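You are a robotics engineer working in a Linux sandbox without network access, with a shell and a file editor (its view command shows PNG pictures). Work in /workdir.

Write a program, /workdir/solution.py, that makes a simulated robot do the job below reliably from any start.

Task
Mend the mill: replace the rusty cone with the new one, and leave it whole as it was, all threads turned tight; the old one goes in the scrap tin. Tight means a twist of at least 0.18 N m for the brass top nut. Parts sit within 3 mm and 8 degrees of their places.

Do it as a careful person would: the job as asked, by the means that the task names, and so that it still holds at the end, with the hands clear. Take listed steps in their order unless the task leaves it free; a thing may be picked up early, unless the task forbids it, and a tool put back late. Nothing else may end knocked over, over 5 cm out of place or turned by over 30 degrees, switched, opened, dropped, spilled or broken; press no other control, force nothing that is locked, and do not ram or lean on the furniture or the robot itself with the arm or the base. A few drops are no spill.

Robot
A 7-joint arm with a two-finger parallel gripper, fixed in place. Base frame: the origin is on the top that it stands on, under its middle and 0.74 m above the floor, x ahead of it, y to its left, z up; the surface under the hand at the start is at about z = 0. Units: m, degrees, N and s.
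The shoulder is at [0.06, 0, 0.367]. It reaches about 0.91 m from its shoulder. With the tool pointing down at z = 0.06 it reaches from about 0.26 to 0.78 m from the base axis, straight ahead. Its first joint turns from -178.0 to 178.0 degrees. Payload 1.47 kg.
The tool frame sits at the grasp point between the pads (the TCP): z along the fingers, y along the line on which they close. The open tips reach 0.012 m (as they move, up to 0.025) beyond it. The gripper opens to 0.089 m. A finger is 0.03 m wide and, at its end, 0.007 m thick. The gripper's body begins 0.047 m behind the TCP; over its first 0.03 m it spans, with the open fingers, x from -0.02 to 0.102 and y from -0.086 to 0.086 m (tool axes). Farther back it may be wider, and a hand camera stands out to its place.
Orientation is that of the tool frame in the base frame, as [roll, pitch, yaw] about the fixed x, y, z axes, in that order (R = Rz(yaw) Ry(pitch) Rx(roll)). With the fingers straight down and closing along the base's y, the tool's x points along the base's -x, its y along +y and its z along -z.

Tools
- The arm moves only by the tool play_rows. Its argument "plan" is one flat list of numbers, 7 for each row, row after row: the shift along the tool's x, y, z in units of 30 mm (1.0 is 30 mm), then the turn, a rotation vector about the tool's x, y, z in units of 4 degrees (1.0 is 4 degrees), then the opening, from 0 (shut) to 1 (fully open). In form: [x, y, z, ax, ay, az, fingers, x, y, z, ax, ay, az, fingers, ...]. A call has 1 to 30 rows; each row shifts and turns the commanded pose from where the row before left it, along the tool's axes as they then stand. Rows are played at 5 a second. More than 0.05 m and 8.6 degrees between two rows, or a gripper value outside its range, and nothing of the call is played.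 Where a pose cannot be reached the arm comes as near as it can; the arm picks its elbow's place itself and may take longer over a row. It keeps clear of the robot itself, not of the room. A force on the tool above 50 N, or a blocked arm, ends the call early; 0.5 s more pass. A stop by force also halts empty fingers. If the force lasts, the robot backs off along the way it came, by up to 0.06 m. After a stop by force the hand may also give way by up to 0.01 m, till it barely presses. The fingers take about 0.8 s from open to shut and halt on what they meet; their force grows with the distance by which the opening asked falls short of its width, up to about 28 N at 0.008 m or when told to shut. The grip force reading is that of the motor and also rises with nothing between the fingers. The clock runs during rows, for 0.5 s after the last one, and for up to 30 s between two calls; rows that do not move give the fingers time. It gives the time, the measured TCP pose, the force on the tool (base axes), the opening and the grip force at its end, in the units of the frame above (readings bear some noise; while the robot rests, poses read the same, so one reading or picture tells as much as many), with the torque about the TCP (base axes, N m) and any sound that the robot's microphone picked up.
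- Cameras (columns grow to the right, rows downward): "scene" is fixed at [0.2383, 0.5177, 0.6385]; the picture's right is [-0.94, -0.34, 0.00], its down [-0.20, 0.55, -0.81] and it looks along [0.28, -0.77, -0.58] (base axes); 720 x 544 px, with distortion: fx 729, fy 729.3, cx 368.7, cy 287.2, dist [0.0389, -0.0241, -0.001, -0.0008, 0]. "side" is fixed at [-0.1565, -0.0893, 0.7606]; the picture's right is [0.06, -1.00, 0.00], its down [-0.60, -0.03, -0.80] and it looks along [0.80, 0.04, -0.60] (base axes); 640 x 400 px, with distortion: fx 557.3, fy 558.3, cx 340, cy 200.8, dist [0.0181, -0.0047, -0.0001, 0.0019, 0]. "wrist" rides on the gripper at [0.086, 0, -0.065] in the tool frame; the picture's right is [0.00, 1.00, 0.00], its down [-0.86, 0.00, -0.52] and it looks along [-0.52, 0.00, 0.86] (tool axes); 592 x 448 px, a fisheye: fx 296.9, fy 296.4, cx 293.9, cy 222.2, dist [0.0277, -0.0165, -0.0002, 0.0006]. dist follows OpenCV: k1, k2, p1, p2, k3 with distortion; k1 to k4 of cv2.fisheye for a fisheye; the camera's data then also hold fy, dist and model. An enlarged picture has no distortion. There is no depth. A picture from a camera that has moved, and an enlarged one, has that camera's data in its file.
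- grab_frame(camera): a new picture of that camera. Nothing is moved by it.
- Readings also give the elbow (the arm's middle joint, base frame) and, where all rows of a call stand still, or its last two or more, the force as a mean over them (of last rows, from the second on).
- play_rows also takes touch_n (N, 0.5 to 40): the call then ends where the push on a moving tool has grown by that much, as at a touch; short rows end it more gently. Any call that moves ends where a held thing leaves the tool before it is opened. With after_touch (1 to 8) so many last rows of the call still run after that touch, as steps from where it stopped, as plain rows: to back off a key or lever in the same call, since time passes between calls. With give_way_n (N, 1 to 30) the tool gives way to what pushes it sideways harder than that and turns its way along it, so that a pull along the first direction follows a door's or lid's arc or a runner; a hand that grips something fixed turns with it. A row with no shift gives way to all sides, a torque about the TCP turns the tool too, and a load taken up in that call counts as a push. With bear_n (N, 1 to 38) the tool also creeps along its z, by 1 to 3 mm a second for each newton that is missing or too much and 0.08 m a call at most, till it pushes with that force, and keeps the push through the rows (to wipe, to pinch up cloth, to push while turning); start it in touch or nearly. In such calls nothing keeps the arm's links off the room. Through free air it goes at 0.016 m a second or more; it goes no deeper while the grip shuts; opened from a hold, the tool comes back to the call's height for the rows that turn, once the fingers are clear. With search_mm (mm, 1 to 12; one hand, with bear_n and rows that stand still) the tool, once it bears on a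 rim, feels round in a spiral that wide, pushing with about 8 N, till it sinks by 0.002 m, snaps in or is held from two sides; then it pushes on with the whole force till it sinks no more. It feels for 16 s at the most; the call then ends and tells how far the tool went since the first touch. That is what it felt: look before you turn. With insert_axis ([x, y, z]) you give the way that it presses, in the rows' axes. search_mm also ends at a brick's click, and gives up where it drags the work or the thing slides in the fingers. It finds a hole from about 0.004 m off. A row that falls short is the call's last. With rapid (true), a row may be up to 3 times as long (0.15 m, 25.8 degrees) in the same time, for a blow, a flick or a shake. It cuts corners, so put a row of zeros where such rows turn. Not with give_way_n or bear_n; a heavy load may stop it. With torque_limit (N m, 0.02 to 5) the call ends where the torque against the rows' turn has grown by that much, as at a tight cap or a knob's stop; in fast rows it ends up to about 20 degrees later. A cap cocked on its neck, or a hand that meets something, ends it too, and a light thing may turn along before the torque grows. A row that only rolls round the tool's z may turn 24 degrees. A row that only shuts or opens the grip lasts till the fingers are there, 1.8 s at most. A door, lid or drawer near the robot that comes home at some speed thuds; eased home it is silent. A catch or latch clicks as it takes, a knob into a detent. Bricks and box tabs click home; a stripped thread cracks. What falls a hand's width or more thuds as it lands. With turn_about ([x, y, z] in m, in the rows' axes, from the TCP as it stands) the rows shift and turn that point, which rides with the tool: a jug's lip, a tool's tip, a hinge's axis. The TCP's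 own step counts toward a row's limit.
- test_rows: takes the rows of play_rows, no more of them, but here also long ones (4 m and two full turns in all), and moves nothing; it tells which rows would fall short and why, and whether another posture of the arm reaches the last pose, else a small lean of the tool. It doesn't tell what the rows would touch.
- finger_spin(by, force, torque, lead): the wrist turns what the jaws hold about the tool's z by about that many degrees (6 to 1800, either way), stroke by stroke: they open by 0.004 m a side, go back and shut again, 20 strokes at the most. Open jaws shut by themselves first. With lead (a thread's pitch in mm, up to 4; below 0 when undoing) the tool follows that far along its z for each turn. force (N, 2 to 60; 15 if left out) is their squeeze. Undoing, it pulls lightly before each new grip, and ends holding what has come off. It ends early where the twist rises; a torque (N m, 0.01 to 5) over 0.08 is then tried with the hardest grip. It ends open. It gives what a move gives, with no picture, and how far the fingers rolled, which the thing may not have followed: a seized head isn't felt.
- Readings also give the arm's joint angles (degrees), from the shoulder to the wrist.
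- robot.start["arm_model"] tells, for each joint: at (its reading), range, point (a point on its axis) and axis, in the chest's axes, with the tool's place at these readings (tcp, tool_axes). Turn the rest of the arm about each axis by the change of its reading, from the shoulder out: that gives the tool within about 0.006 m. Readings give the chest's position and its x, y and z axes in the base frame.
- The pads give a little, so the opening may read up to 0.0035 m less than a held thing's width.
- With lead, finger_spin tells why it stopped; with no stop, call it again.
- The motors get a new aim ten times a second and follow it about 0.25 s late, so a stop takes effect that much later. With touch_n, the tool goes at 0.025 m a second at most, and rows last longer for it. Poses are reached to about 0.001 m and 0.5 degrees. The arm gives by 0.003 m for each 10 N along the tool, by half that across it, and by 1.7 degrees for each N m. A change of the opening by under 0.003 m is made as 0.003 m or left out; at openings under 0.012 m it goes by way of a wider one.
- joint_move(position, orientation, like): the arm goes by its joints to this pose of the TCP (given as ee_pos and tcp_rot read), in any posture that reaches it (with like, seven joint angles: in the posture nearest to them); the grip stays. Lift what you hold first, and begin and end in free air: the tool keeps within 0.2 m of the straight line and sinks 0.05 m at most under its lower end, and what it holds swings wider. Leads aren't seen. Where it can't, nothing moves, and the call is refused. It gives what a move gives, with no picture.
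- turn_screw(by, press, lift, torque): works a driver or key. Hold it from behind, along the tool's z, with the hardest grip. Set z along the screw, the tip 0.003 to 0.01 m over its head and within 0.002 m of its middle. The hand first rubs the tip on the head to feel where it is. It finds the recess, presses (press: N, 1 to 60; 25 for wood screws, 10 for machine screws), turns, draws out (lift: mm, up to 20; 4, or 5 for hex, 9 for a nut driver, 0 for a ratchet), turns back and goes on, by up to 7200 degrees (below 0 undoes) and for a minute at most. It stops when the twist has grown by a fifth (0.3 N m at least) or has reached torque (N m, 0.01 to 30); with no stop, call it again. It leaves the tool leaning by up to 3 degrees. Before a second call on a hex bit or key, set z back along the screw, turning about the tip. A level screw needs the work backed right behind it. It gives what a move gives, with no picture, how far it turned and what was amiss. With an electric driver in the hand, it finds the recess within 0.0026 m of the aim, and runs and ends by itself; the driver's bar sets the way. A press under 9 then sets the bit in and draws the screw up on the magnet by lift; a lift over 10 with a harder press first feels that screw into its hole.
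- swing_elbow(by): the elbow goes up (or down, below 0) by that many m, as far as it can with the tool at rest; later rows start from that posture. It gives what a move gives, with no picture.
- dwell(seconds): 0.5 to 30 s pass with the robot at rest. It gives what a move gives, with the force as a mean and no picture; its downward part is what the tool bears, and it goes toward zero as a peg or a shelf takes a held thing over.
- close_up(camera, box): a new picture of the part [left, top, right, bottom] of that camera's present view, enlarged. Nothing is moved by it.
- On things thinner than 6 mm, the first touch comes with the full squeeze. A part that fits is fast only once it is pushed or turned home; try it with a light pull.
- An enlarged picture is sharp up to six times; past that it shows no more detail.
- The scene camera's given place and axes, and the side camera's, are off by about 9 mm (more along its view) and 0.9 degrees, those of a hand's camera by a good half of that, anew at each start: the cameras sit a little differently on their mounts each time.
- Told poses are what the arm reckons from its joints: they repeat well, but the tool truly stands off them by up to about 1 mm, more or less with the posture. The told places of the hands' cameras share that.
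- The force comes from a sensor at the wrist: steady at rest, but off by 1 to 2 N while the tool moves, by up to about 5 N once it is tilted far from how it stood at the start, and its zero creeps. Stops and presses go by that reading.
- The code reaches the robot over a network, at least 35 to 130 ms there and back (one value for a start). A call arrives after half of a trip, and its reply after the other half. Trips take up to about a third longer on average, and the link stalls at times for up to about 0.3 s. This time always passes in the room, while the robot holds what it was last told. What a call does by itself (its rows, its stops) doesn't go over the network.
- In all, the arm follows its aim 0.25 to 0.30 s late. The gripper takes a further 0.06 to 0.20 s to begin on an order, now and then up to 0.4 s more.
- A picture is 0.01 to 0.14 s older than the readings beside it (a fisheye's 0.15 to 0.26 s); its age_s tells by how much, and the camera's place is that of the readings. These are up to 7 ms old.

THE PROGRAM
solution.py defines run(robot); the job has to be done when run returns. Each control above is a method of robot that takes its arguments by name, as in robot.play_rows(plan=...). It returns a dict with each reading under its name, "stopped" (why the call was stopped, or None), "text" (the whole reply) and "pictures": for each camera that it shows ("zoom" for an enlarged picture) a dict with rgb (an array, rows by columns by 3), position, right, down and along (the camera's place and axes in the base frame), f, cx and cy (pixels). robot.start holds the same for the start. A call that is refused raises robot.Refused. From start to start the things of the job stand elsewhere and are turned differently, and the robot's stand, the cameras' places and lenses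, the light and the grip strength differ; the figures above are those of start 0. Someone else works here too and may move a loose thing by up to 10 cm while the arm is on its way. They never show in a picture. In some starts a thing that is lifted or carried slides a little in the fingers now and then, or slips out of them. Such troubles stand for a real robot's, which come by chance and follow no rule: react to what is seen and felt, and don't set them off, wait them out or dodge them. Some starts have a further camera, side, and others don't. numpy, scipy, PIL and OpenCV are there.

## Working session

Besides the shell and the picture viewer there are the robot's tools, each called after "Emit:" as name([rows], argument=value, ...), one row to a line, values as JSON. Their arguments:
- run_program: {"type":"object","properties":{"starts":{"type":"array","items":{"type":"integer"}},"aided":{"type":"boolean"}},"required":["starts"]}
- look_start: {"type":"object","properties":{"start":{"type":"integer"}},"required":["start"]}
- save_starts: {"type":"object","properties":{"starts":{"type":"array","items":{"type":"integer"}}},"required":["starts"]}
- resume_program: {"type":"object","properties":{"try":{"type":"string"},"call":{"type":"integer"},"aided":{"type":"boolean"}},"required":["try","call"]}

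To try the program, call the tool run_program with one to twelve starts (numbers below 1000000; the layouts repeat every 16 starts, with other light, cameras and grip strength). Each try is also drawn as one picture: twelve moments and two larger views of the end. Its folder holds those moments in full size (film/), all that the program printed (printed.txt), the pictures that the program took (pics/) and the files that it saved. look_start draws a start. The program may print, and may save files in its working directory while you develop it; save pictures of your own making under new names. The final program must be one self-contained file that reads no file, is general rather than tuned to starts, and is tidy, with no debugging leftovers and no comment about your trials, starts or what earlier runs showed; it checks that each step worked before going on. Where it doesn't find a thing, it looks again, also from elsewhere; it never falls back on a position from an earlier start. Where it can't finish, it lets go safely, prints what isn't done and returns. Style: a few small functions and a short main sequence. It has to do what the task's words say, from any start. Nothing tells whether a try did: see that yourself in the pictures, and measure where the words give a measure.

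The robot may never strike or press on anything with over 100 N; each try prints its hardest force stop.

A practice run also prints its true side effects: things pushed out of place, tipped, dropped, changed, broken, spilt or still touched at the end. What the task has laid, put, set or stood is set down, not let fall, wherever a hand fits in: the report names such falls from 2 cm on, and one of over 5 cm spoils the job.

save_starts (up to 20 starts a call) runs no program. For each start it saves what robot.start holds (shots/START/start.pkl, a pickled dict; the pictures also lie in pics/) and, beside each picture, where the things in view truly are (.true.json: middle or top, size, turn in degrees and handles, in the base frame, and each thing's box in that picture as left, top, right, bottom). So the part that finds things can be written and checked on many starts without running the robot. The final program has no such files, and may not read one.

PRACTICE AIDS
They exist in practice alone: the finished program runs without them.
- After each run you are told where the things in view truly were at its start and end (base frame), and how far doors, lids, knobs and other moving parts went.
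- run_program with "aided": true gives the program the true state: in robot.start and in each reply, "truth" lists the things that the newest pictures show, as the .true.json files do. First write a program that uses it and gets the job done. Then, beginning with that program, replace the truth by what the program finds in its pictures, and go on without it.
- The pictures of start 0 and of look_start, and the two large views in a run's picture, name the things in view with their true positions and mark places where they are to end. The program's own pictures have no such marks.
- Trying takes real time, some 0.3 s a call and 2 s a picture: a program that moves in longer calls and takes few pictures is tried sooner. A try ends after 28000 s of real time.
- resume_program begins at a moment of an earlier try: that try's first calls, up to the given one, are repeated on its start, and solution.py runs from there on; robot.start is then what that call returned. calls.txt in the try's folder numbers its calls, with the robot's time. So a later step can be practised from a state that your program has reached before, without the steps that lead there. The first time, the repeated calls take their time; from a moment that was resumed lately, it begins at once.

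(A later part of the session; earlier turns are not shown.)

```bash
cd /workdir; cat > base.py <<'E'
import numpy as np, cv2, pickle
from scipy.spatial.transform import Rotation as Rot

def down(yaw, lean=0.0):
    """Tool axes, fingers down; yaw is the way the camera looks (deg)."""
    return Rot.from_euler('z', yaw, degrees=True).as_matrix() @ Rot.from_euler('y', -lean, degrees=True).as_matrix() @ np.diag([-1., 1, -1])

class Arm:
    def __init__(s, robot):
        s.robot = robot; s.last = robot.start; s.grip = min(1.0, s.last['grip_width']/0.089); s.n=0
    @property
    def p(s): return np.array(s.last['ee_pos'])
    @property
    def R(s): return Rot.from_euler('xyz', s.last['tcp_rot'], degrees=True).as_matrix()
    def call(s, name, **kw):
        r = getattr(s.robot, name)(**kw)
        if 'ee_pos' in r: s.last = r
        s.n+=1
        print(s.n, name, {k:v for k,v in kw.items() if k!='plan'}, '->', r.get('ee_pos'), r.get('tcp_rot'), 'F', r.get('contact_force'), 'T', r.get('wrist_torque'), 'w', r.get('grip_width'), r.get('grasp_force'), 'stop', r.get('stopped'), list(r.get('pictures') or {}))
        return r
    def rows(s, p, R, grip, step=0.04, turn=8.0):
        p0, R0 = s.p, s.R
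        rv = Rot.from_matrix(R0.T @ R).as_rotvec()
        n = max(1, int(np.ceil(max(np.linalg.norm(p-p0)/step, np.degrees(np.linalg.norm(rv))/turn))))
        out=[]
        for i in range(n):
            Ri = R0 @ Rot.from_rotvec(rv*i/n).as_matrix()
            out.append([*(Ri.T @ (p-p0)/n/0.03), *(np.degrees(rv)/n/4), grip])
        return out
    def go(s, p, R=None, grip=None, step=0.04, turn=8.0, **kw):
        if grip is not None: s.grip = grip
        rows = s.rows(np.array(p,float), s.R if R is None else R, s.grip, step, turn)
        for i in range(0, len(rows), 30):
            r = s.call('play_rows', plan=[float(v) for row in rows[i:i+30] for v in row], **kw)
            if r['stopped']: break
        return r
    def fingers(s, w):
        s.grip = float(np.clip(w/0.089,0,1))
        return s.call('play_rows', plan=[0,0,0,0,0,0,s.grip])

def truth(r, name):
    for t in r['truth']:
        if t['name']==name and 'centre' in t: return t
E
cat base.py > solution.py; cat >> solution.py <<'E'

def run(robot):
    a = Arm(robot)
    print(robot.start['truth'])
    m = np.array(truth(robot.start,'brass top nut')['centre'])
    c = np.array(truth(robot.start,'new cone')['centre'])
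    r = a.go([m[0]-0.02, m[1], 0.30], down(0))
    print(r['text']); print(r.keys())
    r = a.call('grab_frame', camera='wrist'); print(r['text']); print(r.keys())
    r = a.call('close_up', camera='wrist', box=[200,120,400,270]); print(r['text']); print({k:v for k,v in r['pictures']['zoom'].items() if k!='rgb'}, r['pictures']['zoom']['rgb'].shape)
    r = a.go([m[0]-0.02, m[1], 0.21], down(0))
    r = a.call('grab_frame', camera='wrist')
    r = a.call('close_up', camera='wrist', box=[200,150,400,300])
    r = a.go([m[0]-0.07, m[1], 0.19], down(0, 35))
    r = a.call('grab_frame', camera='wrist')
    r = a.call('close_up', camera='wrist', box=[200,120,400,270])
    r = a.go([m[0]-0.07, m[1], 0.3], down(0, 0))
    r = a.go([m[0]-0.05, m[1]+0.05, 0.32], down(45, 20))
    r = a.call('grab_frame', camera='wrist')
    r = a.call('close_up', camera='wrist', box=[150,120,450,345])
    r = a.go([c[0], c[1], 0.3], down(-24))
    r = a.go([c[0], c[1], 0.09], down(-24))
    r = a.call('grab_frame', camera='wrist')
    r = a.call('close_up', camera='wrist', box=[240,150,350,240])
    r = a.go([c[0]-0.06, c[1]+0.025, 0.09], down(-24,-15))
    r = a.call('grab_frame', camera='wrist')
    r = a.go([c[0], c[1], 0.3], down(-24))
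E
```

```text
(no output)
```

Emit:
run_program(starts=[0], aided=true)

```text
start 0: the program ran to its end; ended at 16 s after 20 calls; force stops 0; side effects: none; picture: runs/002_start0/film.png
truly, at the start (base frame, m): pimento mill middle [0.551, -0.008, 0.081], turned -97.0 degrees; new cone middle [0.508, -0.229, 0.026], turned -17.0 degrees; mill crank middle [0.547, -0.041, 0.155], turned -97.0 degrees; brass top nut middle [0.551, -0.008, 0.161], turned -97.0 degrees; rusty cone middle [0.551, -0.008, 0.112], turned -97.0 degrees; scrap tin top [0.401, -0.154, 0.004], turned -44.0 degrees; wooden pusher middle [0.33, -0.026, 0.035], turned -45.0 degrees; thumb nut middle [0.317, 0.054, 0.012], turned -45.0 degrees; crank grip middle [0.346, 0.134, 0.023], turned -45.0 degrees; grater drum middle [0.409, 0.185, 0.046], turned -45.0 degrees; grater crank middle [0.423, 0.084, 0.016], turned 45.0 degrees; thumb nut middle [0.273, 0.01, 0.012], turned -45.0 degrees; lock pin middle [0.25, 0.073, 0.009], turned -45.0 degrees; scrap tin middle [0.401, -0.154, 0.011], turned -44.0 degrees; green grater base middle [0.265, 0.258, 0.023], turned -45.0 degrees
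truly, at the end (base frame, m): pimento mill middle [0.551, -0.008, 0.081], turned -97.0 degrees; new cone middle [0.508, -0.229, 0.026], turned -17.0 degrees; mill crank middle [0.547, -0.041, 0.155], turned -97.0 degrees; brass top nut middle [0.551, -0.008, 0.161], turned -97.0 degrees; rusty cone middle [0.551, -0.008, 0.112], turned -97.0 degrees; scrap tin top [0.401, -0.154, 0.004], turned -44.0 degrees; scrap tin middle [0.401, -0.154, 0.011], turned -44.0 degrees; wooden pusher middle [0.33, -0.026, 0.035], turned -45.0 degrees; grater crank middle [0.423, 0.084, 0.016], turned 45.0 degrees; thumb nut middle [0.273, 0.01, 0.012], turned -45.0 degrees; thumb nut middle [0.317, 0.054, 0.012], turned -45.0 degrees
'wrist']
taken
dict_keys(['stopped', 'text', 'taken', 'truth', 'pictures'])
3 close_up {'camera': 'wrist', 'box': [200, 120, 400, 270]} -> None None F None T None w None None stop None ['zoom']
2.74 times; it has an f, cx and cy of its own
{'position': array([ 0.4445, -0.0079,  0.3646]), 'right': array([-4.e-04,  1.e+00, -9.e-04]), 'down': array([8.569e-01, 7.000e-04, 5.156e-01]), 'along': array([ 5.156e-01, -6.000e-04, -8.569e-01]), 'f': 814.4, 'cx': 276.3, 'cy': 378.9, 'age_s': 0.172} (592, 592, 3)
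4 play_rows {} -> [0.531, -0.0076, 0.2095] [-180.0, -0.1, -180.0] F [0.0, -0.2, -0.2] T [0.03, 0.0, 0.0] w 0.0887 0.1 stop None []
5 grab_frame {'camera': 'wrist'} -> None None F None T None w None None stop None ['wrist']
6 close_up {'camera': 'wrist', 'box': [200, 150, 400, 300]} -> None None F None T None w None None stop None ['zoom']
7 play_rows {} -> [0.4815, -0.0079, 0.1902] [179.8, 35.1, 179.9] F [-0.1, -0.8, 0.6] T [0.12, 0.05, 0.06] w 0.0887 0.1 stop None []
8 grab_frame {'camera': 'wrist'} -> None None F None T None w None None stop None ['wrist']
9 close_up {'camera': 'wrist', 'box': [200, 120, 400, 270]} -> None None F None T None w None None stop None ['zoom']
10 play_rows {} -> [0.4805, -0.0074, 0.2996] [179.9, 0.1, 179.9] F [0.0, 0.5, -0.3] T [-0.07, 0.0, 0.0] w 0.0887 0.0 stop None []
11 play_rows {} -> [0.5012, 0.0424, 0.3202] [-179.7, 20.1, -134.6] F [0.3, -0.1, 0.4] T [0.01, 0.05, 0.0] w 0.0887 0.1 stop None []
12 grab_frame {'camera': 'wrist'} -> None None F None T None w None None stop None ['wrist']
13 close_up {'camera': 'wrist', 'box': [150, 120, 450, 345]} -> None None F None T None w None None stop None ['zoom']
14 play_rows {} -> [0.5063, -0.2304, 0.3004] [-179.9, 0.0, 155.5] F [0.1, 0.2, 0.1] T [-0.03, 0.02, 0.0] w 0.0887 0.1 stop None []
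15 play_rows {} -> [0.5081, -0.2285, 0.0888] [180.0, -0.2, 156.2] F [0.2, 0.0, -0.2] T [-0.01, 0.04, 0.01] w 0.0887 0.0 stop None []
16 grab_frame {'camera': 'wrist'} -> None None F None T None w None None stop None ['wrist']
17 close_up {'camera': 'wrist', 'box': [240, 150, 350, 240]} -> None None F None T None w None None stop None ['zoom']
18 play_rows {} -> [0.4476, -0.2038, 0.0915] [-179.9, -14.8, 156.1] F [-0.2, 0.8, 0.1] T [-0.09, 0.0, 0.02] w 0.0887 0.0 stop None []
19 grab_frame {'camera': 'wrist'} -> None None F None T None w None None stop None ['wrist']
20 play_rows {} -> [0.5089, -0.2297, 0.2997] [179.9, -0.2, 155.9] F [0.0, 0.1, -0.3] T [-0.02, 0.01, -0.01] w 0.0887 0.0 stop None []
```

```bash
cd /workdir; ls -R runs/002_start0 | head -60; head -c 2500 runs/002_start0/printed.txt | tail -c 600; sed -n 2,22p runs/002_start0/printed.txt | cut -c1-300; cat runs/002_start0/calls.txt | cut -c1-200 | head; cat > tmp/mont.py <<'E'
import sys, cv2, numpy as np
out=sys.argv[1]; cols=int(sys.argv[2]); W=int(sys.argv[3]); fs=sys.argv[4:]
ims=[]
for f in fs:
    im=cv2.imread(f); h=int(im.shape[0]*W/im.shape[1]); im=cv2.resize(im,(W,h),interpolation=cv2.INTER_AREA if W<im.shape[1] else cv2.INTER_CUBIC)
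    cv2.putText(im,'/'.join(f.split('/')[-3::2])[:-4],(4,14),0,0.45,(0,255,0),1); ims.append(im)
H=max(i.shape[0] for i in ims)
ims=[np.pad(i,((0,H-i.shape[0]),(0,0),(0,0))) for i in ims]
while len(ims)%cols: ims.append(ims[0]*0)
cv2.imwrite(out,np.vstack([np.hstack(ims[i:i+cols]) for i in range(0,len(ims),cols)]))
E
python3 tmp/mont.py tmp/a.png 3 592 runs/002_start0/pics/*zoom.png
```

```text
runs/002_start0:
calls.txt
film
film.png
pics
printed.txt
solution.py

runs/002_start0/film:
00_0s.png
01_0s.png
02_7s.png
03_7s.png
04_7s.png
05_7s.png
06_13s.png
07_13s.png
08_13s.png
09_13s.png
10_16s.png
11_16s.png

runs/002_start0/pics:
000_scene.json
000_scene.png
000_side.json
000_side.png
000_wrist.json
000_wrist.png
002_wrist.json
002_wrist.png
003_zoom.json
003_zoom.png
005_wrist.json
005_wrist.png
006_zoom.json
006_zoom.png
008_wrist.json
008_wrist.png
009_zoom.json
009_zoom.png
013_wrist.json
013_wrist.png
014_zoom.json
014_zoom.png
018_wrist.json
018_wrist.png
019_zoom.json
019_zoom.png
021_wrist.json
021_wrist.png
oot_top_z': [0.0, 0.022]}, {'name': 'green grater base', 'centre': [0.265, 0.258, 0.023], 'size': [0.19, 0.12, 0.046], 'yaw': -45.0, 'tilt': 0, 'foot_top_z': [0.0, 0.046]}]
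1 play_rows {} -> [0.5307, -0.0087, 0.3002] [-180.0, -0.2, -179.9] F [-0.2, 0.3, 0.3] T [-0.04, -0.04, 0.0] w 0.0887 0.0 stop None []
clock: 1.6
ee_pos: [0.5307, -0.0087, 0.3002]
tcp_rot: [-180.0, -0.2, -179.9]
contact_force: [-0.2, 0.3, 0.3]
wrist_torque: [-0.04, -0.04, 0.0]
grip_width: 0.0887
grasp_force: 0.0
joint angles: [100.8, -47.7, -83.1, 115.5, -48.5, 78.1, -145.7]
elbow: [0.1512, -0.199, 0.5689]
joints allow a tur1 play_rows {} -> [0.5307, -0.0087, 0.3002] [-180.0, -0.2, -179.9] F [-0.2, 0.3, 0.3] T [-0.04, -0.04, 0.0] w 0.0887 0.0 stop None []
clock: 1.6
ee_pos: [0.5307, -0.0087, 0.3002]
tcp_rot: [-180.0, -0.2, -179.9]
contact_force: [-0.2, 0.3, 0.3]
wrist_torque: [-0.04, -0.04, 0.0]
grip_width: 0.0887
grasp_force: 0.0
joint angles: [100.8, -47.7, -83.1, 115.5, -48.5, 78.1, -145.7]
elbow: [0.1512, -0.199, 0.5689]
joints allow a turn about the tool's z of: [350.0, -40.0]
chest position: [0.0001, 0.0, 0.367]
chest axes: [[1.0, 0.0, 0.0], [0.0, 1.0, 0.0], [0.0, 0.0, 1.0]]
dict_keys(['stopped', 'text', 'clock', 'ee_pos', 'tcp_rot', 'contact_force', 'wrist_torque', 'grip_width', 'grasp_force', 'joint angles', 'elbow', "joints allow a turn about the tool's z of", 'chest position', 'chest axes', 'truth', 'pictures'])
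2 grab_frame {'camera': 'wrist'} -> None None F None T None w None None stop None ['wrist']
taken
dict_keys(['stopped', 'text', 'taken', 'truth', 'pictures'])
3 close_up {'camera': 'wrist', 'box': [200, 120, 400, 270]} -> None None F None T None w None None stop None ['zoom']
2.74 times; it has an f, cx and cy of its own
{'position': array([ 0.4445, -0.0079,  0.3646]), 'right': array([-4.e-04,  1.e+00, -9.e-04]), 'down': array([8.569e-01, 7.000e-04, 5.156e-01]), 'along': array([ 5.156e-01, -6.000e-04, -8.569e-01]), 'f': 814.4, 'cx': 276.3, 'cy': 378.9, 'age_s': 0.172} (592, 592, 3)
4 play_rows {} -> [0.531, -0.0076, 0.2095] [-180.0, -0.1, -180.0] F [0.0, -0.2, -0.2] T [0.03, 0.0, 0.0] w 0.0887 0.1 stop None []
1 1.6 s play_rows
2 1.7 s grab_frame
3 1.7 s close_up
4 3.1 s play_rows
5 3.2 s grab_frame
6 3.2 s close_up
7 4.8 s play_rows
8 4.9 s grab_frame
9 5.0 s close_up
10 6.6 s play_rows
```

View /workdir/tmp/a.png

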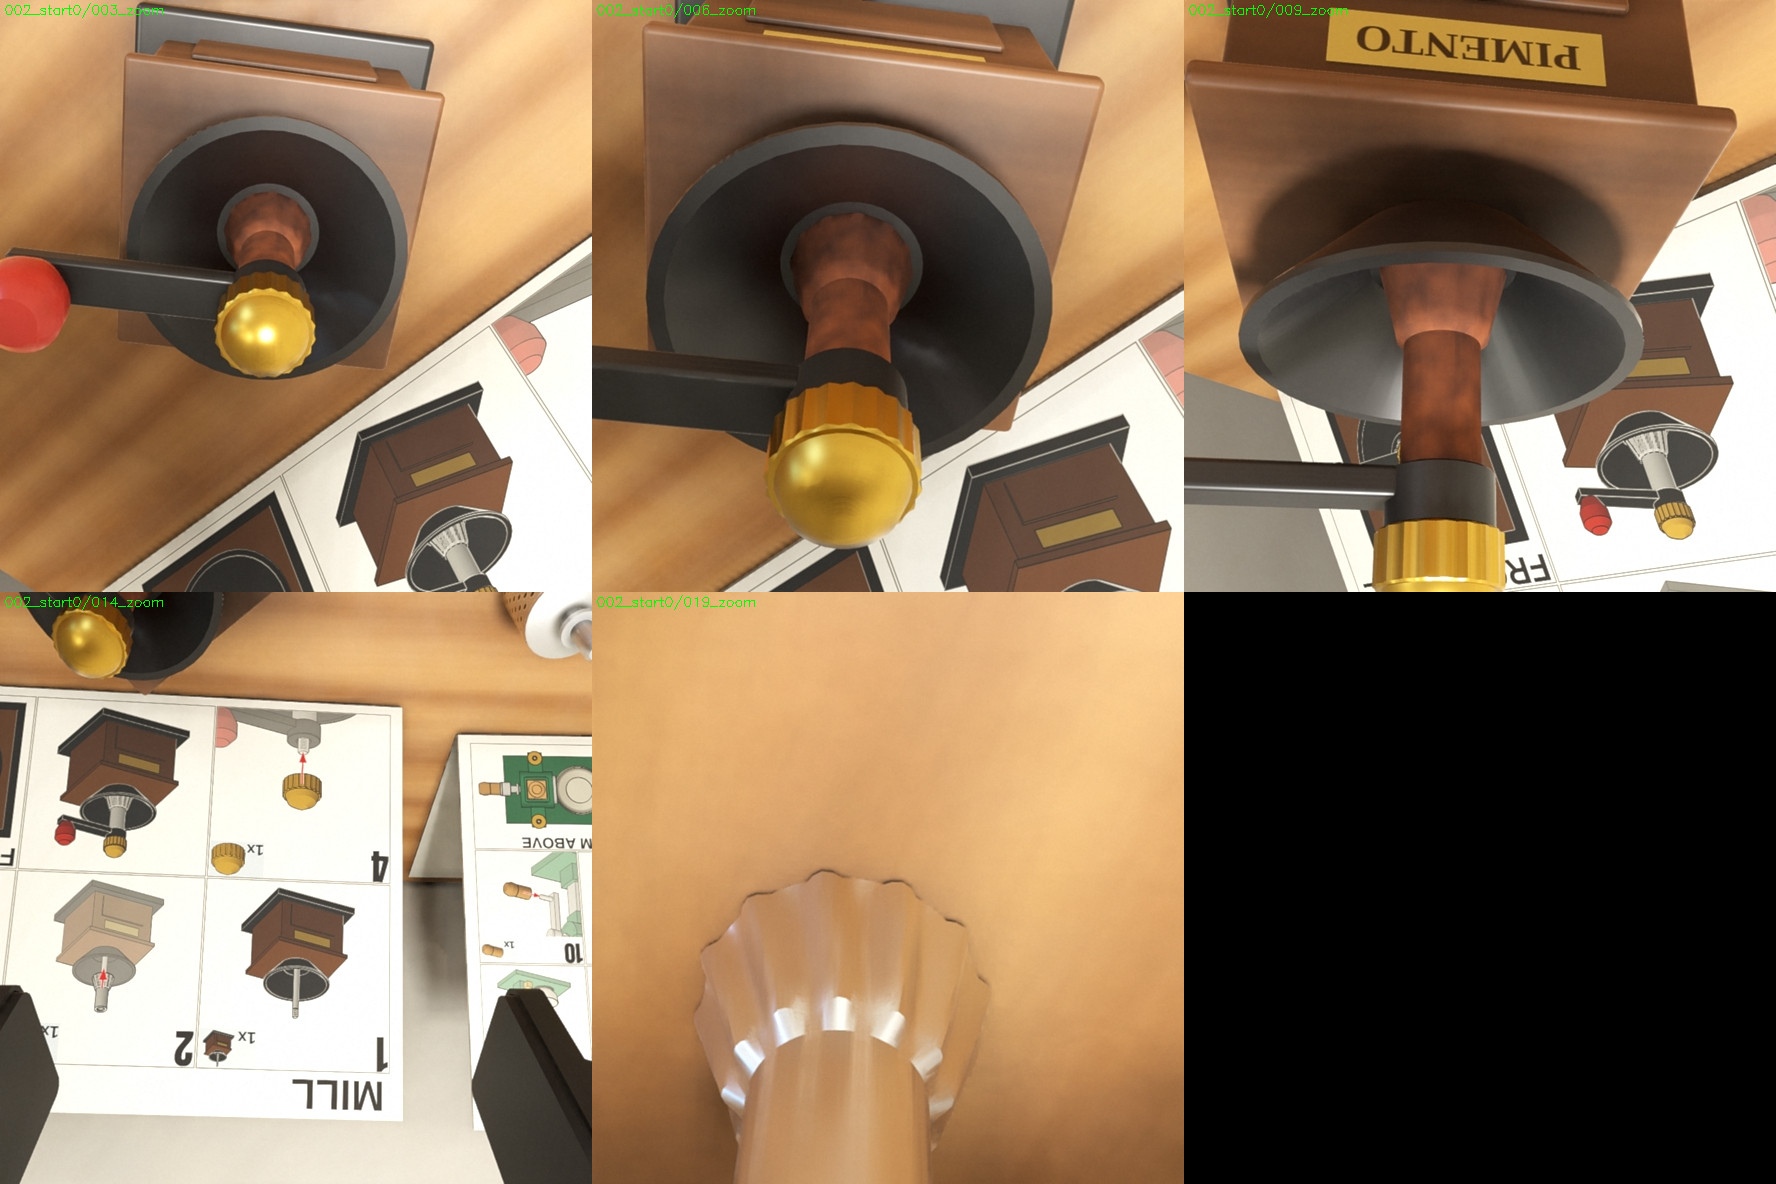

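```bash
cd /workdir; python3 tmp/mont.py tmp/a.png 2 800 runs/002_start0/pics/{005,008,018,021}_wrist.png
```

```text
(no output)
```

View /workdir/tmp/a.png

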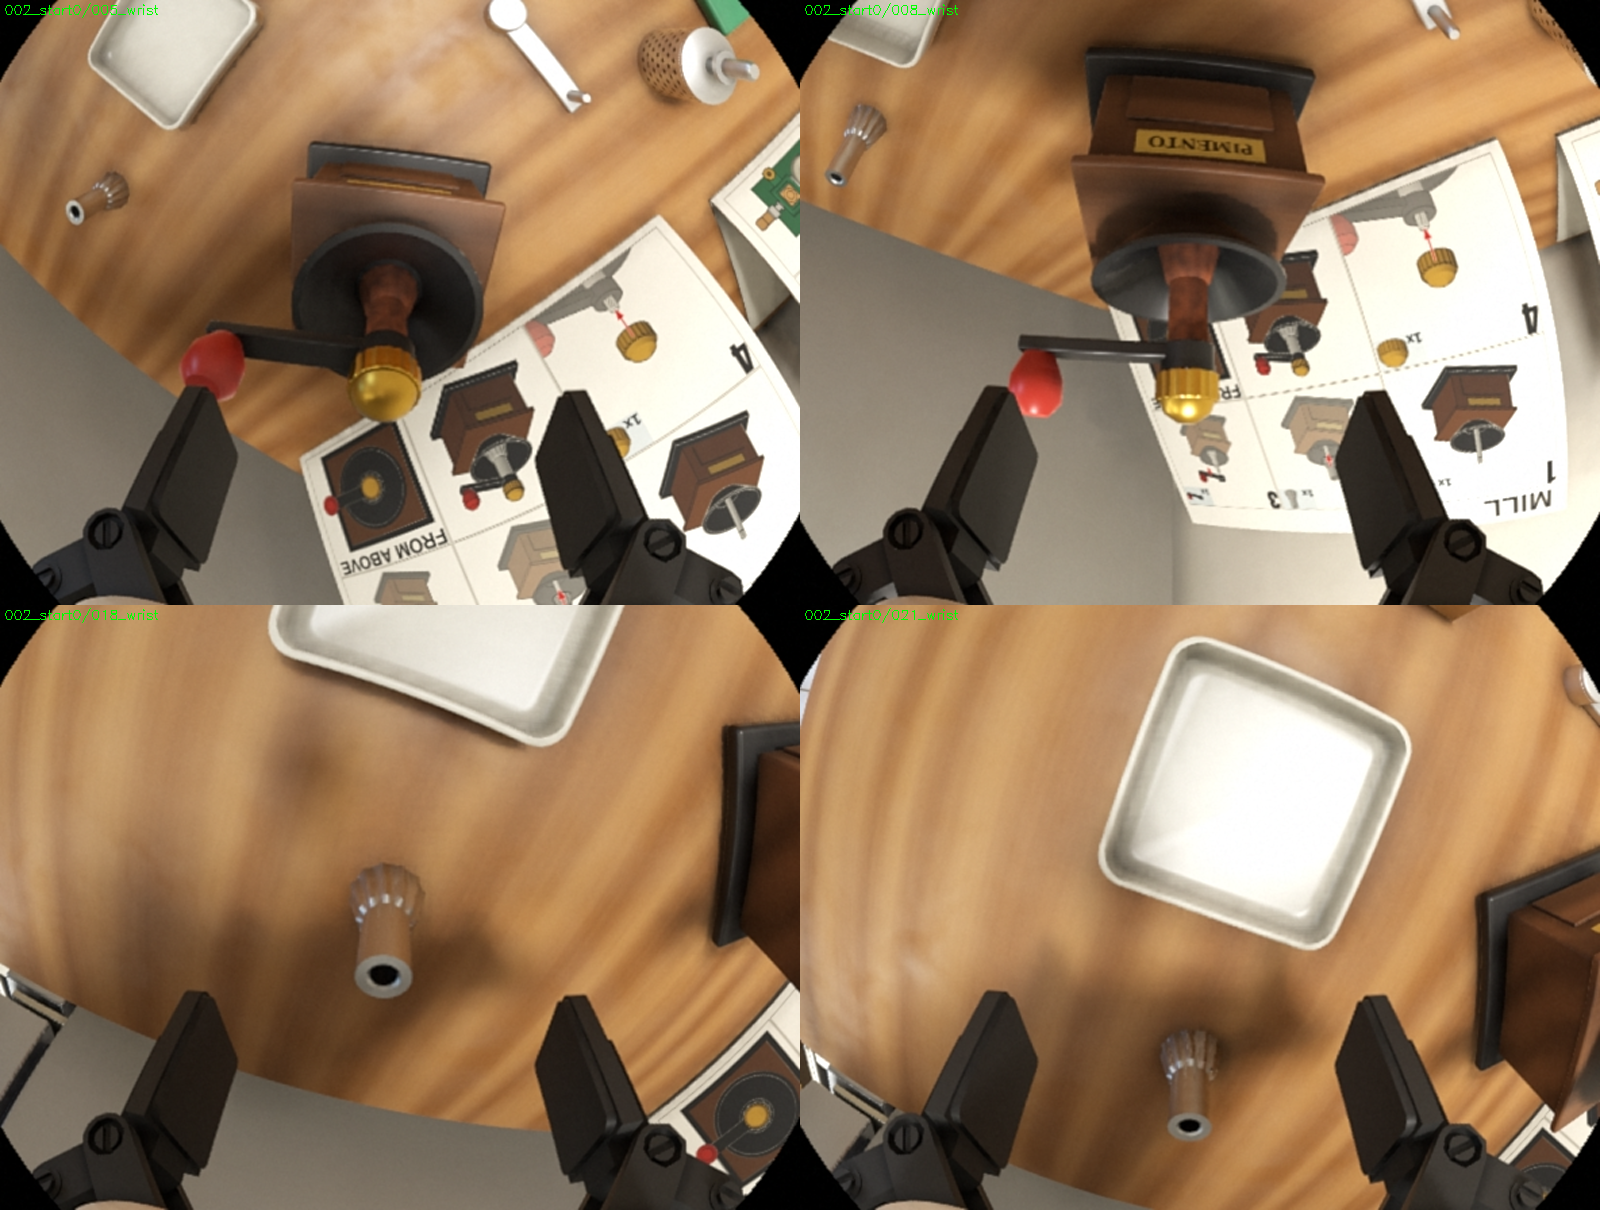

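```bash
cd /workdir; cat base.py > solution.py; cat >> solution.py <<'E'

def show(r, *names):
    for t in r.get('truth',[]):
        if t['name'] in names and 'centre' in t: print('   ', t['name'], t['centre'], t['yaw'], t['tilt'], t['foot_top_z'])
ALL=('pimento mill','brass top nut','mill crank','rusty cone','new cone')
def run(robot):
    a = Arm(robot)
    m = np.array(truth(robot.start,'brass top nut')['centre'])
    c = np.array(truth(robot.start,'new cone')['centre'])
    yaw = truth(robot.start,'mill crank')['yaw']+180
    a.go([m[0], m[1], 0.25], down(0), grip=0.045/0.089)
    a.go([m[0], m[1], 0.177], down(0))
    a.go([m[0], m[1], 0.177], down(0))
    r = a.call('close_up', camera='wrist', box=[200,230,390,420])
    r = a.call('finger_spin', by=-360, force=30, lead=-1.5); print(r['text']); show(r,*ALL)
    r = a.call('close_up', camera='wrist', box=[200,230,390,420]); show(r,*ALL)
    r = a.call('finger_spin', by=-1800, force=30, lead=-1.5); print(r['text']); show(r,*ALL)
    r = a.call('close_up', camera='wrist', box=[200,230,390,420]); show(r,*ALL)
E
```

```text
(no output)
```

Emit:
run_program(starts=[0], aided=true)

```text
start 0: the program ran to its end; ended at 112 s after 8 calls; force stops 0; side effects: none; picture: runs/003_start0/film.png
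truly, at the start (base frame, m): pimento mill middle [0.551, -0.008, 0.081], turned -97.0 degrees; new cone middle [0.508, -0.229, 0.026], turned -17.0 degrees; mill crank middle [0.547, -0.041, 0.155], turned -97.0 degrees; brass top nut middle [0.551, -0.008, 0.161], turned -97.0 degrees; rusty cone middle [0.551, -0.008, 0.112], turned -97.0 degrees; scrap tin top [0.401, -0.154, 0.004], turned -44.0 degrees; wooden pusher middle [0.33, -0.026, 0.035], turned -45.0 degrees; thumb nut middle [0.317, 0.054, 0.012], turned -45.0 degrees; crank grip middle [0.346, 0.134, 0.023], turned -45.0 degrees; grater drum middle [0.409, 0.185, 0.046], turned -45.0 degrees; grater crank middle [0.423, 0.084, 0.016], turned 45.0 degrees; thumb nut middle [0.273, 0.01, 0.012], turned -45.0 degrees; lock pin middle [0.25, 0.073, 0.009], turned -45.0 degrees; scrap tin middle [0.401, -0.154, 0.011], turned -44.0 degrees; green grater base middle [0.265, 0.258, 0.023], turned -45.0 degrees
truly, at the end (base frame, m): pimento mill middle [0.551, -0.008, 0.081], turned -97.0 degrees; new cone middle [0.508, -0.229, 0.026], turned -17.0 degrees; mill crank middle [0.547, -0.042, 0.152], turned -96.0 degrees; brass top nut middle [0.551, -0.008, 0.166], turned 91.0 degrees; rusty cone middle [0.551, -0.008, 0.112], turned -96.0 degrees; scrap tin top [0.401, -0.154, 0.004], turned -44.0 degrees; grater crank middle [0.423, 0.084, 0.016], turned 45.0 degrees; pimento mill leaflet middle [0.738, 0.111, 0.133], turned -47.0 degrees; wooden pusher middle [0.33, -0.026, 0.035], turned -45.0 degrees; scrap tin middle [0.401, -0.154, 0.011], turned -44.0 degrees; grater drum middle [0.409, 0.185, 0.046], turned -45.0 degrees; thumb nut middle [0.317, 0.054, 0.012], turned -45.0 degrees;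 crank grip middle [0.346, 0.134, 0.023], turned -45.0 degrees; thumb nut middle [0.273, 0.01, 0.012], turned -45.0 degrees; lock pin middle [0.25, 0.073, 0.009], turned -45.0 degrees; green grater base middle [0.265, 0.258, 0.023], turned -45.0 degrees
k: 37.5
ee_pos: [0.5508, -0.0085, 0.1781]
tcp_rot: [179.9, 0.1, 179.7]
contact_force: [0.0, 0.1, 0.0]
mean force: [0.03, 0.2, 0.04]
wrist_torque: [-0.02, 0.0, 0.0]
grip_width: 0.0413
grasp_force: 0.1
joint angles: [109.6, -59.4, -97.7, 117.8, -65.1, 70.0, -138.8]
elbow: [0.195, -0.2241, 0.51]
chest position: [0.0001, 0.0, 0.367]
chest axes: [[1.0, 0.0, 0.0], [0.0, 1.0, 0.0], [0.0, 0.0, 1.0]]
fingers rolled: -360.0
strokes: 3
    pimento mill [0.551, -0.008, 0.081] -97.0 0 [0.0, 0.161]
    new cone [0.508, -0.229, 0.026] -17.0 0 [0.0, 0.052]
    mill crank [0.547, -0.042, 0.154] -96.0 3 [0.134, 0.173]
    brass top nut [0.551, -0.008, 0.163] -108.0 0 [0.152, 0.173]
    rusty cone [0.551, -0.008, 0.112] -97.0 0 [0.086, 0.138]
6 close_up {'camera': 'wrist', 'box': [200, 230, 390, 420]} -> None None F None T None w None None stop None ['zoom']
    pimento mill [0.551, -0.008, 0.081] -97.0 0 [0.0, 0.161]
    new cone [0.508, -0.229, 0.026] -17.0 0 [0.0, 0.052]
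    mill crank [0.547, -0.042, 0.154] -96.0 3 [0.134, 0.173]
    brass top nut [0.551, -0.008, 0.163] -108.0 0 [0.152, 0.173]
    rusty cone [0.551, -0.008, 0.112] -97.0 0 [0.086, 0.138]
7 finger_spin {'by': -1800, 'force': 30, 'lead': -1.5} -> [0.5513, -0.0085, 0.1808] [179.9, -0.6, -160.7] F [0.3, -0.1, -0.2] T [0.03, 0.05, -0.01] w 0.0393 0.0 stop None []
clock: 112.2
ee_pos: [0.5513, -0.0085, 0.1808]
tcp_rot: [179.9, -0.6, -160.7]
contact_force: [0.3, -0.1, -0.2]
mean force: [0.17, 0.08, -0.23]
wrist_torque: [0.03, 0.05, -0.01]
grip_width: 0.0393
grasp_force: 0.0
joint angles: [109.7, -63.4, -95.2, 116.6, -67.5, 74.6, -157.4]
elbow: [0.1979, -0.2311, 0.4941]
chest position: [0.0001, 0.0, 0.367]
chest axes: [[1.0, 0.0, 0.0], [0.0, 1.0, 0.0], [0.0, 0.0, 1.0]]
fingers rolled: -920.0
strokes: 6
    pimento mill [0.551, -0.008, 0.081] -97.0 0 [0.0, 0.161]
    new cone [0.508, -0.229, 0.026] -17.0 0 [0.0, 0.052]
    mill crank [0.547, -0.042, 0.152] -96.0 7 [0.129, 0.175]
    brass top nut [0.551, -0.008, 0.166] 91.0 0 [0.155, 0.176]
    rusty cone [0.551, -0.008, 0.112] -96.0 0 [0.086, 0.138]
8 close_up {'camera': 'wrist', 'box': [200, 230, 390, 420]} -> None None F None T None w None None stop None ['zoom']
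    pimento mill [0.551, -0.008, 0.081] -97.0 0 [0.0, 0.161]
    new cone [0.508, -0.229, 0.026] -17.0 0 [0.0, 0.052]
    mill crank [0.547, -0.042, 0.152] -96.0 7 [0.129, 0.175]
    brass top nut [0.551, -0.008, 0.166] 91.0 0 [0.155, 0.176]
    rusty cone [0.551, -0.008, 0.112] -96.0 0 [0.086, 0.138]
```

```bash
cd /workdir; grep -v '^\(clock\|ee_pos\|tcp_rot\|contact\|wrist_t\|grip_w\|grasp_f\|elbow\|chest\|joint\|    \)' runs/003_start0/printed.txt | cut -c1-260; python3 tmp/mont.py tmp/a.png 3 592 runs/003_start0/pics/*zoom.png
```

```text
1 play_rows {} -> [0.5505, -0.0083, 0.25] [180.0, -0.1, -179.9] F [-0.4, 0.4, -0.1] T [-0.04, -0.07, 0.0] w 0.0452 0.1 stop None []
2 play_rows {} -> [0.5515, -0.0073, 0.177] [180.0, 0.0, -179.9] F [0.2, -0.4, -0.1] T [0.06, 0.02, 0.0] w 0.0452 0.1 stop None []
3 play_rows {} -> [0.5507, -0.0088, 0.1772] [180.0, 0.0, 179.6] F [0.1, 0.1, 0.0] T [-0.01, 0.02, 0.0] w 0.0452 0.1 stop None []
4 close_up {'camera': 'wrist', 'box': [200, 230, 390, 420]} -> None None F None T None w None None stop None ['zoom']
5 finger_spin {'by': -360, 'force': 30, 'lead': -1.5} -> [0.5508, -0.0085, 0.1781] [179.9, 0.1, 179.7] F [0.0, 0.1, 0.0] T [-0.02, 0.0, 0.0] w 0.0413 0.1 stop None []
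mean force: [0.03, 0.2, 0.04]
fingers rolled: -360.0
strokes: 3
6 close_up {'camera': 'wrist', 'box': [200, 230, 390, 420]} -> None None F None T None w None None stop None ['zoom']
7 finger_spin {'by': -1800, 'force': 30, 'lead': -1.5} -> [0.5513, -0.0085, 0.1808] [179.9, -0.6, -160.7] F [0.3, -0.1, -0.2] T [0.03, 0.05, -0.01] w 0.0393 0.0 stop None []
mean force: [0.17, 0.08, -0.23]
fingers rolled: -920.0
strokes: 6
8 close_up {'camera': 'wrist', 'box': [200, 230, 390, 420]} -> None None F None T None w None None stop None ['zoom']
```

View /workdir/tmp/a.png

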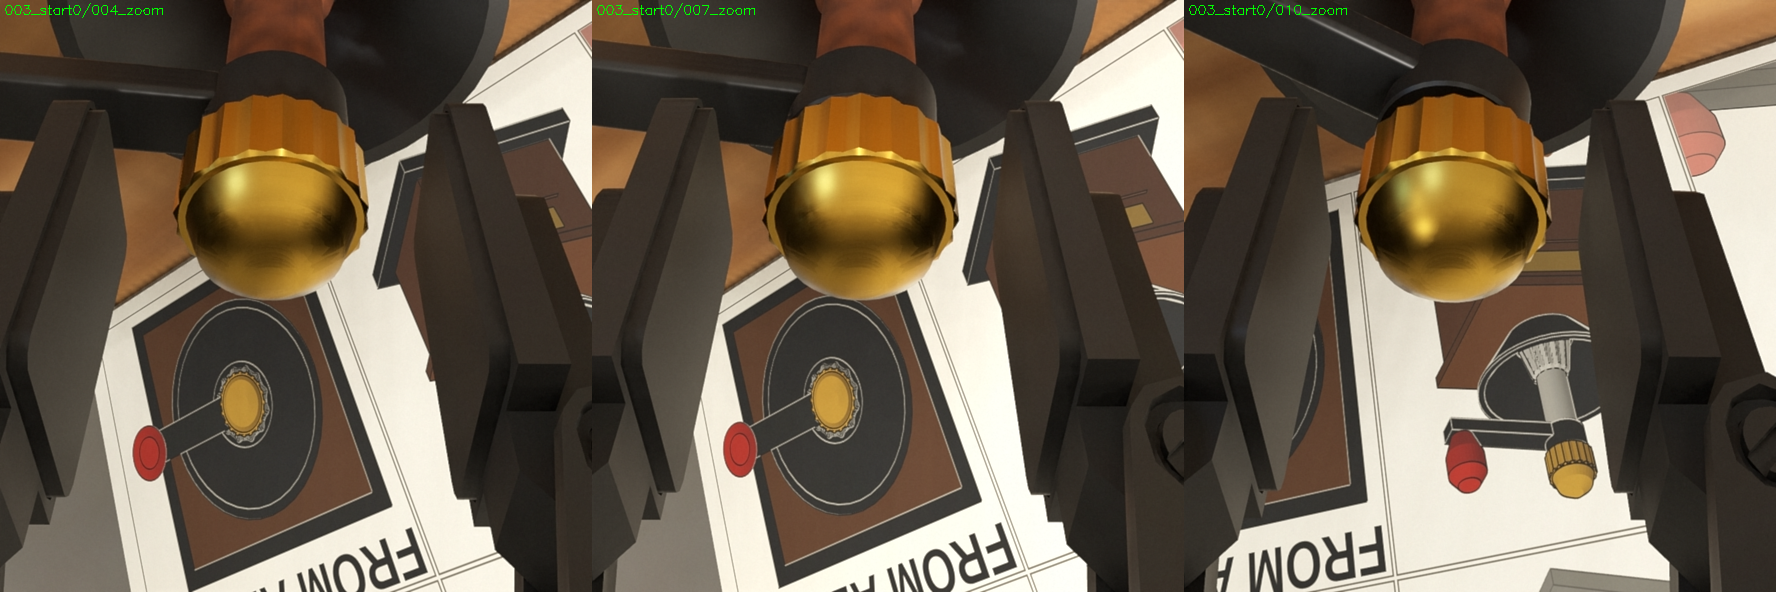

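```bash
cd /workdir; cat >> base.py <<'E'

def show(r, *names):
    for t in r.get('truth',[]):
        if t['name'] in (names or ALL) and 'centre' in t: print('   #', t['name'], t['centre'], t['yaw'], t['tilt'], t['foot_top_z'])
ALL=('pimento mill','brass top nut','mill crank','rusty cone','new cone')
STD=('ee_pos','tcp_rot','contact_force','wrist_torque','grip_width','grasp_force','elbow','chest position','chest axes','joint angles')
def extra(r):
    print('   >', ' | '.join(l for l in r['text'].split('\n') if l.split(':')[0] not in STD))
E
cat base.py > solution.py; cat >> solution.py <<'E'

def run(robot):
    a = Arm(robot)
    extra(robot.start)
    for i in range(4):
        r = a.call('finger_spin', by=-720, force=30, lead=-1.25); extra(r); show(r)
        if r['grasp_force']>3: break
    a.grip=0
    r = a.call('close_up', camera='wrist', box=[200,230,390,420])
    r = a.go(a.p+[0,0,0.03]); extra(r)
    r = a.call('close_up', camera='wrist', box=[200,200,390,390]); show(r)
    r = a.go(a.p+[0.04,0,0.03]); extra(r)
    r = a.call('close_up', camera='wrist', box=[220,120,370,270]); show(r)
E
```

```text
(no output)
```

Emit:
resume_program(try="003_start0", call=7, aided=true)

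```text
start 0: the program ran to its end; ended at 207 s after 7 calls; force stops 0; side effects: none; picture: runs/004_start0/film.png
truly, at the start (base frame, m): pimento mill middle [0.551, -0.008, 0.081], turned -97.0 degrees; new cone middle [0.508, -0.229, 0.026], turned -17.0 degrees; mill crank middle [0.547, -0.041, 0.155], turned -97.0 degrees; brass top nut middle [0.551, -0.008, 0.161], turned -97.0 degrees; rusty cone middle [0.551, -0.008, 0.112], turned -97.0 degrees; scrap tin top [0.401, -0.154, 0.004], turned -44.0 degrees; wooden pusher middle [0.33, -0.026, 0.035], turned -45.0 degrees; thumb nut middle [0.317, 0.054, 0.012], turned -45.0 degrees; crank grip middle [0.346, 0.134, 0.023], turned -45.0 degrees; grater drum middle [0.409, 0.185, 0.046], turned -45.0 degrees; grater crank middle [0.423, 0.084, 0.016], turned 45.0 degrees; thumb nut middle [0.273, 0.01, 0.012], turned -45.0 degrees; lock pin middle [0.25, 0.073, 0.009], turned -45.0 degrees; scrap tin middle [0.401, -0.154, 0.011], turned -44.0 degrees; green grater base middle [0.265, 0.258, 0.023], turned -45.0 degrees
truly, at the end (base frame, m): pimento mill middle [0.551, -0.008, 0.081], turned -97.0 degrees; new cone middle [0.508, -0.229, 0.026], turned -17.0 degrees; mill crank middle [0.547, -0.042, 0.152], turned -97.0 degrees; brass top nut middle [0.575, -0.009, 0.108], turned 84.0 degrees; rusty cone middle [0.55, -0.008, 0.112], turned -96.0 degrees; scrap tin top [0.401, -0.154, 0.004], turned -44.0 degrees; pimento mill leaflet middle [0.738, 0.111, 0.133], turned -47.0 degrees; grater crank middle [0.423, 0.084, 0.016], turned 45.0 degrees; grater drum middle [0.409, 0.185, 0.046], turned -45.0 degrees; scrap tin middle [0.401, -0.154, 0.011], turned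 -44.0 degrees; wooden pusher middle [0.33, -0.026, 0.035], turned -45.0 degrees; crank grip middle [0.346, 0.134, 0.023], turned -45.0 degrees; thumb nut middle [0.317, 0.054, 0.012], turned -45.0 degrees; thumb nut middle [0.273, 0.01, 0.012], turned -45.0 degrees; lock pin middle [0.25, 0.073, 0.009], turned -45.0 degrees
pimento mill [0.551, -0.008, 0.081] -97.0 0 [0.0, 0.161]
   # new cone [0.508, -0.229, 0.026] -17.0 0 [0.0, 0.052]
   # mill crank [0.547, -0.042, 0.152] -96.0 7 [0.129, 0.175]
   # brass top nut [0.551, -0.008, 0.168] 92.0 0 [0.158, 0.179]
   # rusty cone [0.551, -0.008, 0.112] -96.0 0 [0.086, 0.138]
2 finger_spin {'by': -720, 'force': 30, 'lead': -1.25} -> [0.5513, -0.0085, 0.19] [-179.2, 0.0, -160.4] F [0.5, 0.0, -0.9] T [0.02, 0.08, -0.02] w 0.0255 27.7 stop it has come off its thread and is still held []
   > clock: 204.5 | fingers rolled: -360.0 | strokes: 3 | stopped: it has come off its thread and is still held
   # pimento mill [0.551, -0.008, 0.081] -97.0 0 [0.0, 0.161]
   # new cone [0.508, -0.229, 0.026] -17.0 0 [0.0, 0.052]
   # mill crank [0.547, -0.042, 0.152] -96.0 7 [0.129, 0.175]
   # brass top nut [0.551, -0.009, 0.174] 91.0 1 [0.163, 0.185]
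   # rusty cone [0.551, -0.009, 0.112] -96.0 0 [0.086, 0.138]
3 close_up {'camera': 'wrist', 'box': [200, 230, 390, 420]} -> None None F None T None w None None stop None ['zoom']
4 play_rows {} -> [0.551, -0.0086, 0.22] [-179.2, 0.0, -160.5] F [0.1, 0.1, -1.1] T [0.01, 0.04, -0.02] w 0.0255 27.4 stop None []
   > clock: 205.4 | joints allow a turn about the tool's z of: [360.0, -20.0]
5 close_up {'camera': 'wrist', 'box': [200, 200, 390, 390]} -> None None F None T None w None None stop None ['zoom']
   # pimento mill [0.551, -0.008, 0.081] -97.0 0 [0.0, 0.161]
   # new cone [0.508, -0.229, 0.026] -17.0 0 [0.0, 0.052]
   # mill crank [0.547, -0.042, 0.152] -96.0 7 [0.129, 0.175]
   # brass top nut [0.551, -0.009, 0.204] 91.0 1 [0.193, 0.215]
   # rusty cone [0.551, -0.009, 0.112] -96.0 0 [0.086, 0.138]
6 play_rows {} -> [0.592, -0.008, 0.2509] [-179.2, 0.0, -160.4] F [0.5, 0.1, -0.2] T [0.0, 0.07, -0.02] w 0.0 21.9 stop stopped in row 2: the held thing left the tool; the commanded pose is now the measured one []
   > clock: 206.6 | joints allow a turn about the tool's z of: [360.0, -10.0] | stopped in row 2: the held thing left the tool; the commanded pose is now the measured one
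7 close_up {'camera': 'wrist', 'box': [220, 120, 370, 270]} -> None None F None T None w None None stop None ['zoom']
   # pimento mill [0.551, -0.008, 0.081] -97.0 0 [0.0, 0.161]
   # new cone [0.508, -0.229, 0.026] -17.0 0 [0.0, 0.052]
   # mill crank [0.547, -0.042, 0.152] -97.0 7 [0.129, 0.175]
   # brass top nut [0.575, -0.009, 0.108] 84.0 131 [0.088, 0.129]
   # rusty cone [0.55, -0.008, 0.112] -96.0 0 [0.086, 0.138]
```

```bash
cd /workdir; head -4 runs/004_start0/printed.txt; ls runs/004_start0/pics runs/004_start0/film;  python3 tmp/mont.py tmp/a.png 3 592 runs/004_start0/pics/*zoom.png
```

```text
   > clock: 112.2 | mean force: [0.17, 0.08, -0.23] | fingers rolled: -920.0 | strokes: 6
1 finger_spin {'by': -720, 'force': 30, 'lead': -1.25} -> [0.5512, -0.0084, 0.1835] [-179.3, 0.1, -160.3] F [0.2, 0.0, -0.3] T [0.01, 0.04, -0.02] w 0.0393 0.1 stop None []
   > clock: 172.8 | mean force: [0.29, 0.18, -0.17] | fingers rolled: -720.0 | strokes: 5
   # pimento mill [0.551, -0.008, 0.081] -97.0 0 [0.0, 0.161]
runs/004_start0/film:
00_0s.png
01_0s.png
02_38s.png
03_38s.png
04_112s.png
05_112s.png
06_173s.png
07_173s.png
08_204s.png
09_204s.png
10_207s.png
11_207s.png

runs/004_start0/pics:
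015_zoom.json
015_zoom.png
017_zoom.json
017_zoom.png
019_zoom.json
019_zoom.png
```

View /workdir/tmp/a.png

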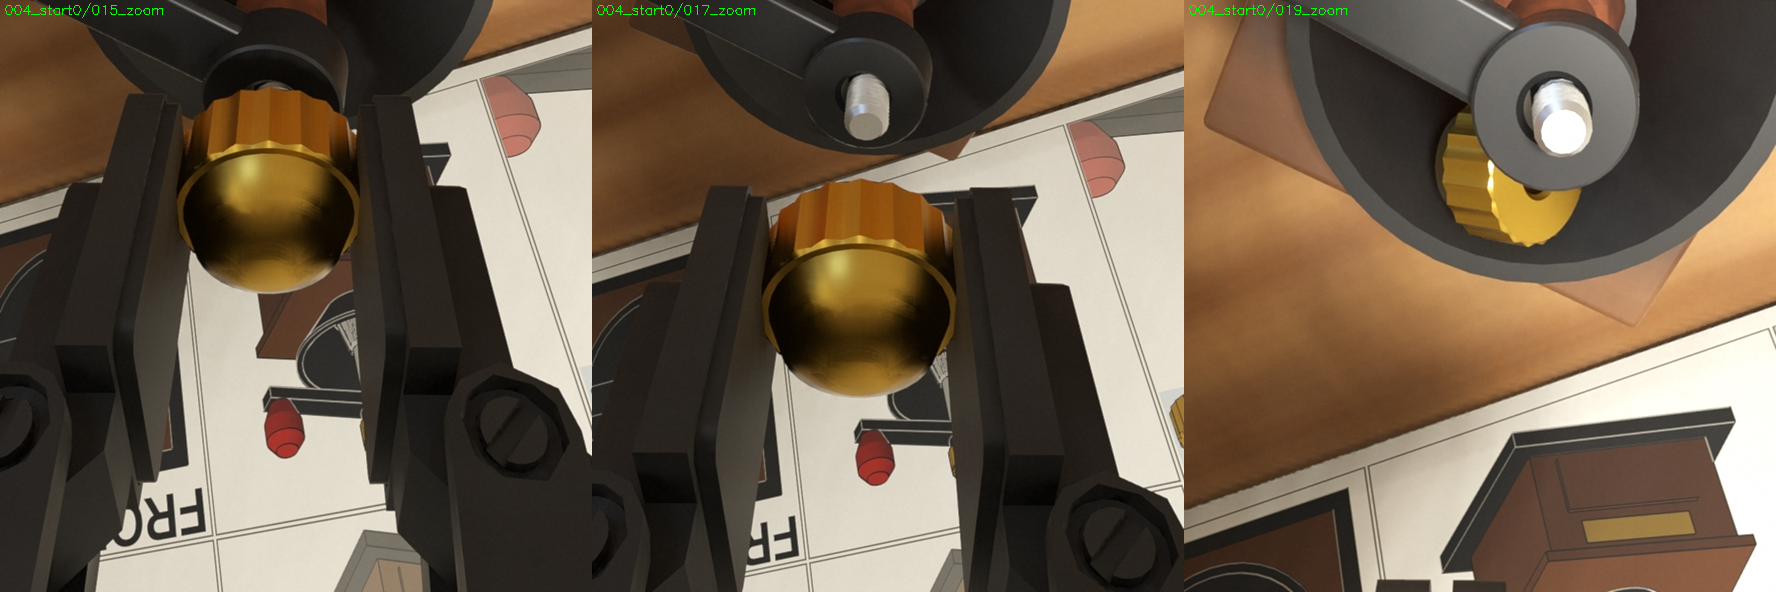

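```bash
cd /workdir; cat runs/004_start0/calls.txt; cat base.py > solution.py; cat >> solution.py <<'E'

def rel(a, r, name):
    t = truth(r, name)
    if t: print('   rel', name, np.round((np.array(t['centre'])-a.p)*1000,1), t['yaw'], t['tilt'], 't', r.get('clock'))
def run(robot):
    a = Arm(robot)
    a.grip=0
    rel(a, robot.start, 'brass top nut')
    for d in [[0,0,.01]]*3+[[-0.01,0,0.0]]*4+[[-0.03,0,0.0]]*3+[[0,0,-.03]]*5+[[0,0,.03]]*3+[[0,.03,0]]*2:
        r = a.go(a.p+d); rel(a, r, 'brass top nut')
        if r['stopped']: break
E
```

```text
1 1.8 s play_rows
2 2.8 s play_rows
3 3.6 s play_rows
4 3.6 s close_up
5 37.5 s finger_spin
6 37.6 s close_up
7 112.2 s finger_spin
8 172.8 s finger_spin
9 204.5 s finger_spin
10 204.5 s close_up
11 205.4 s play_rows
12 205.4 s close_up
13 206.6 s play_rows
14 206.6 s close_up
```

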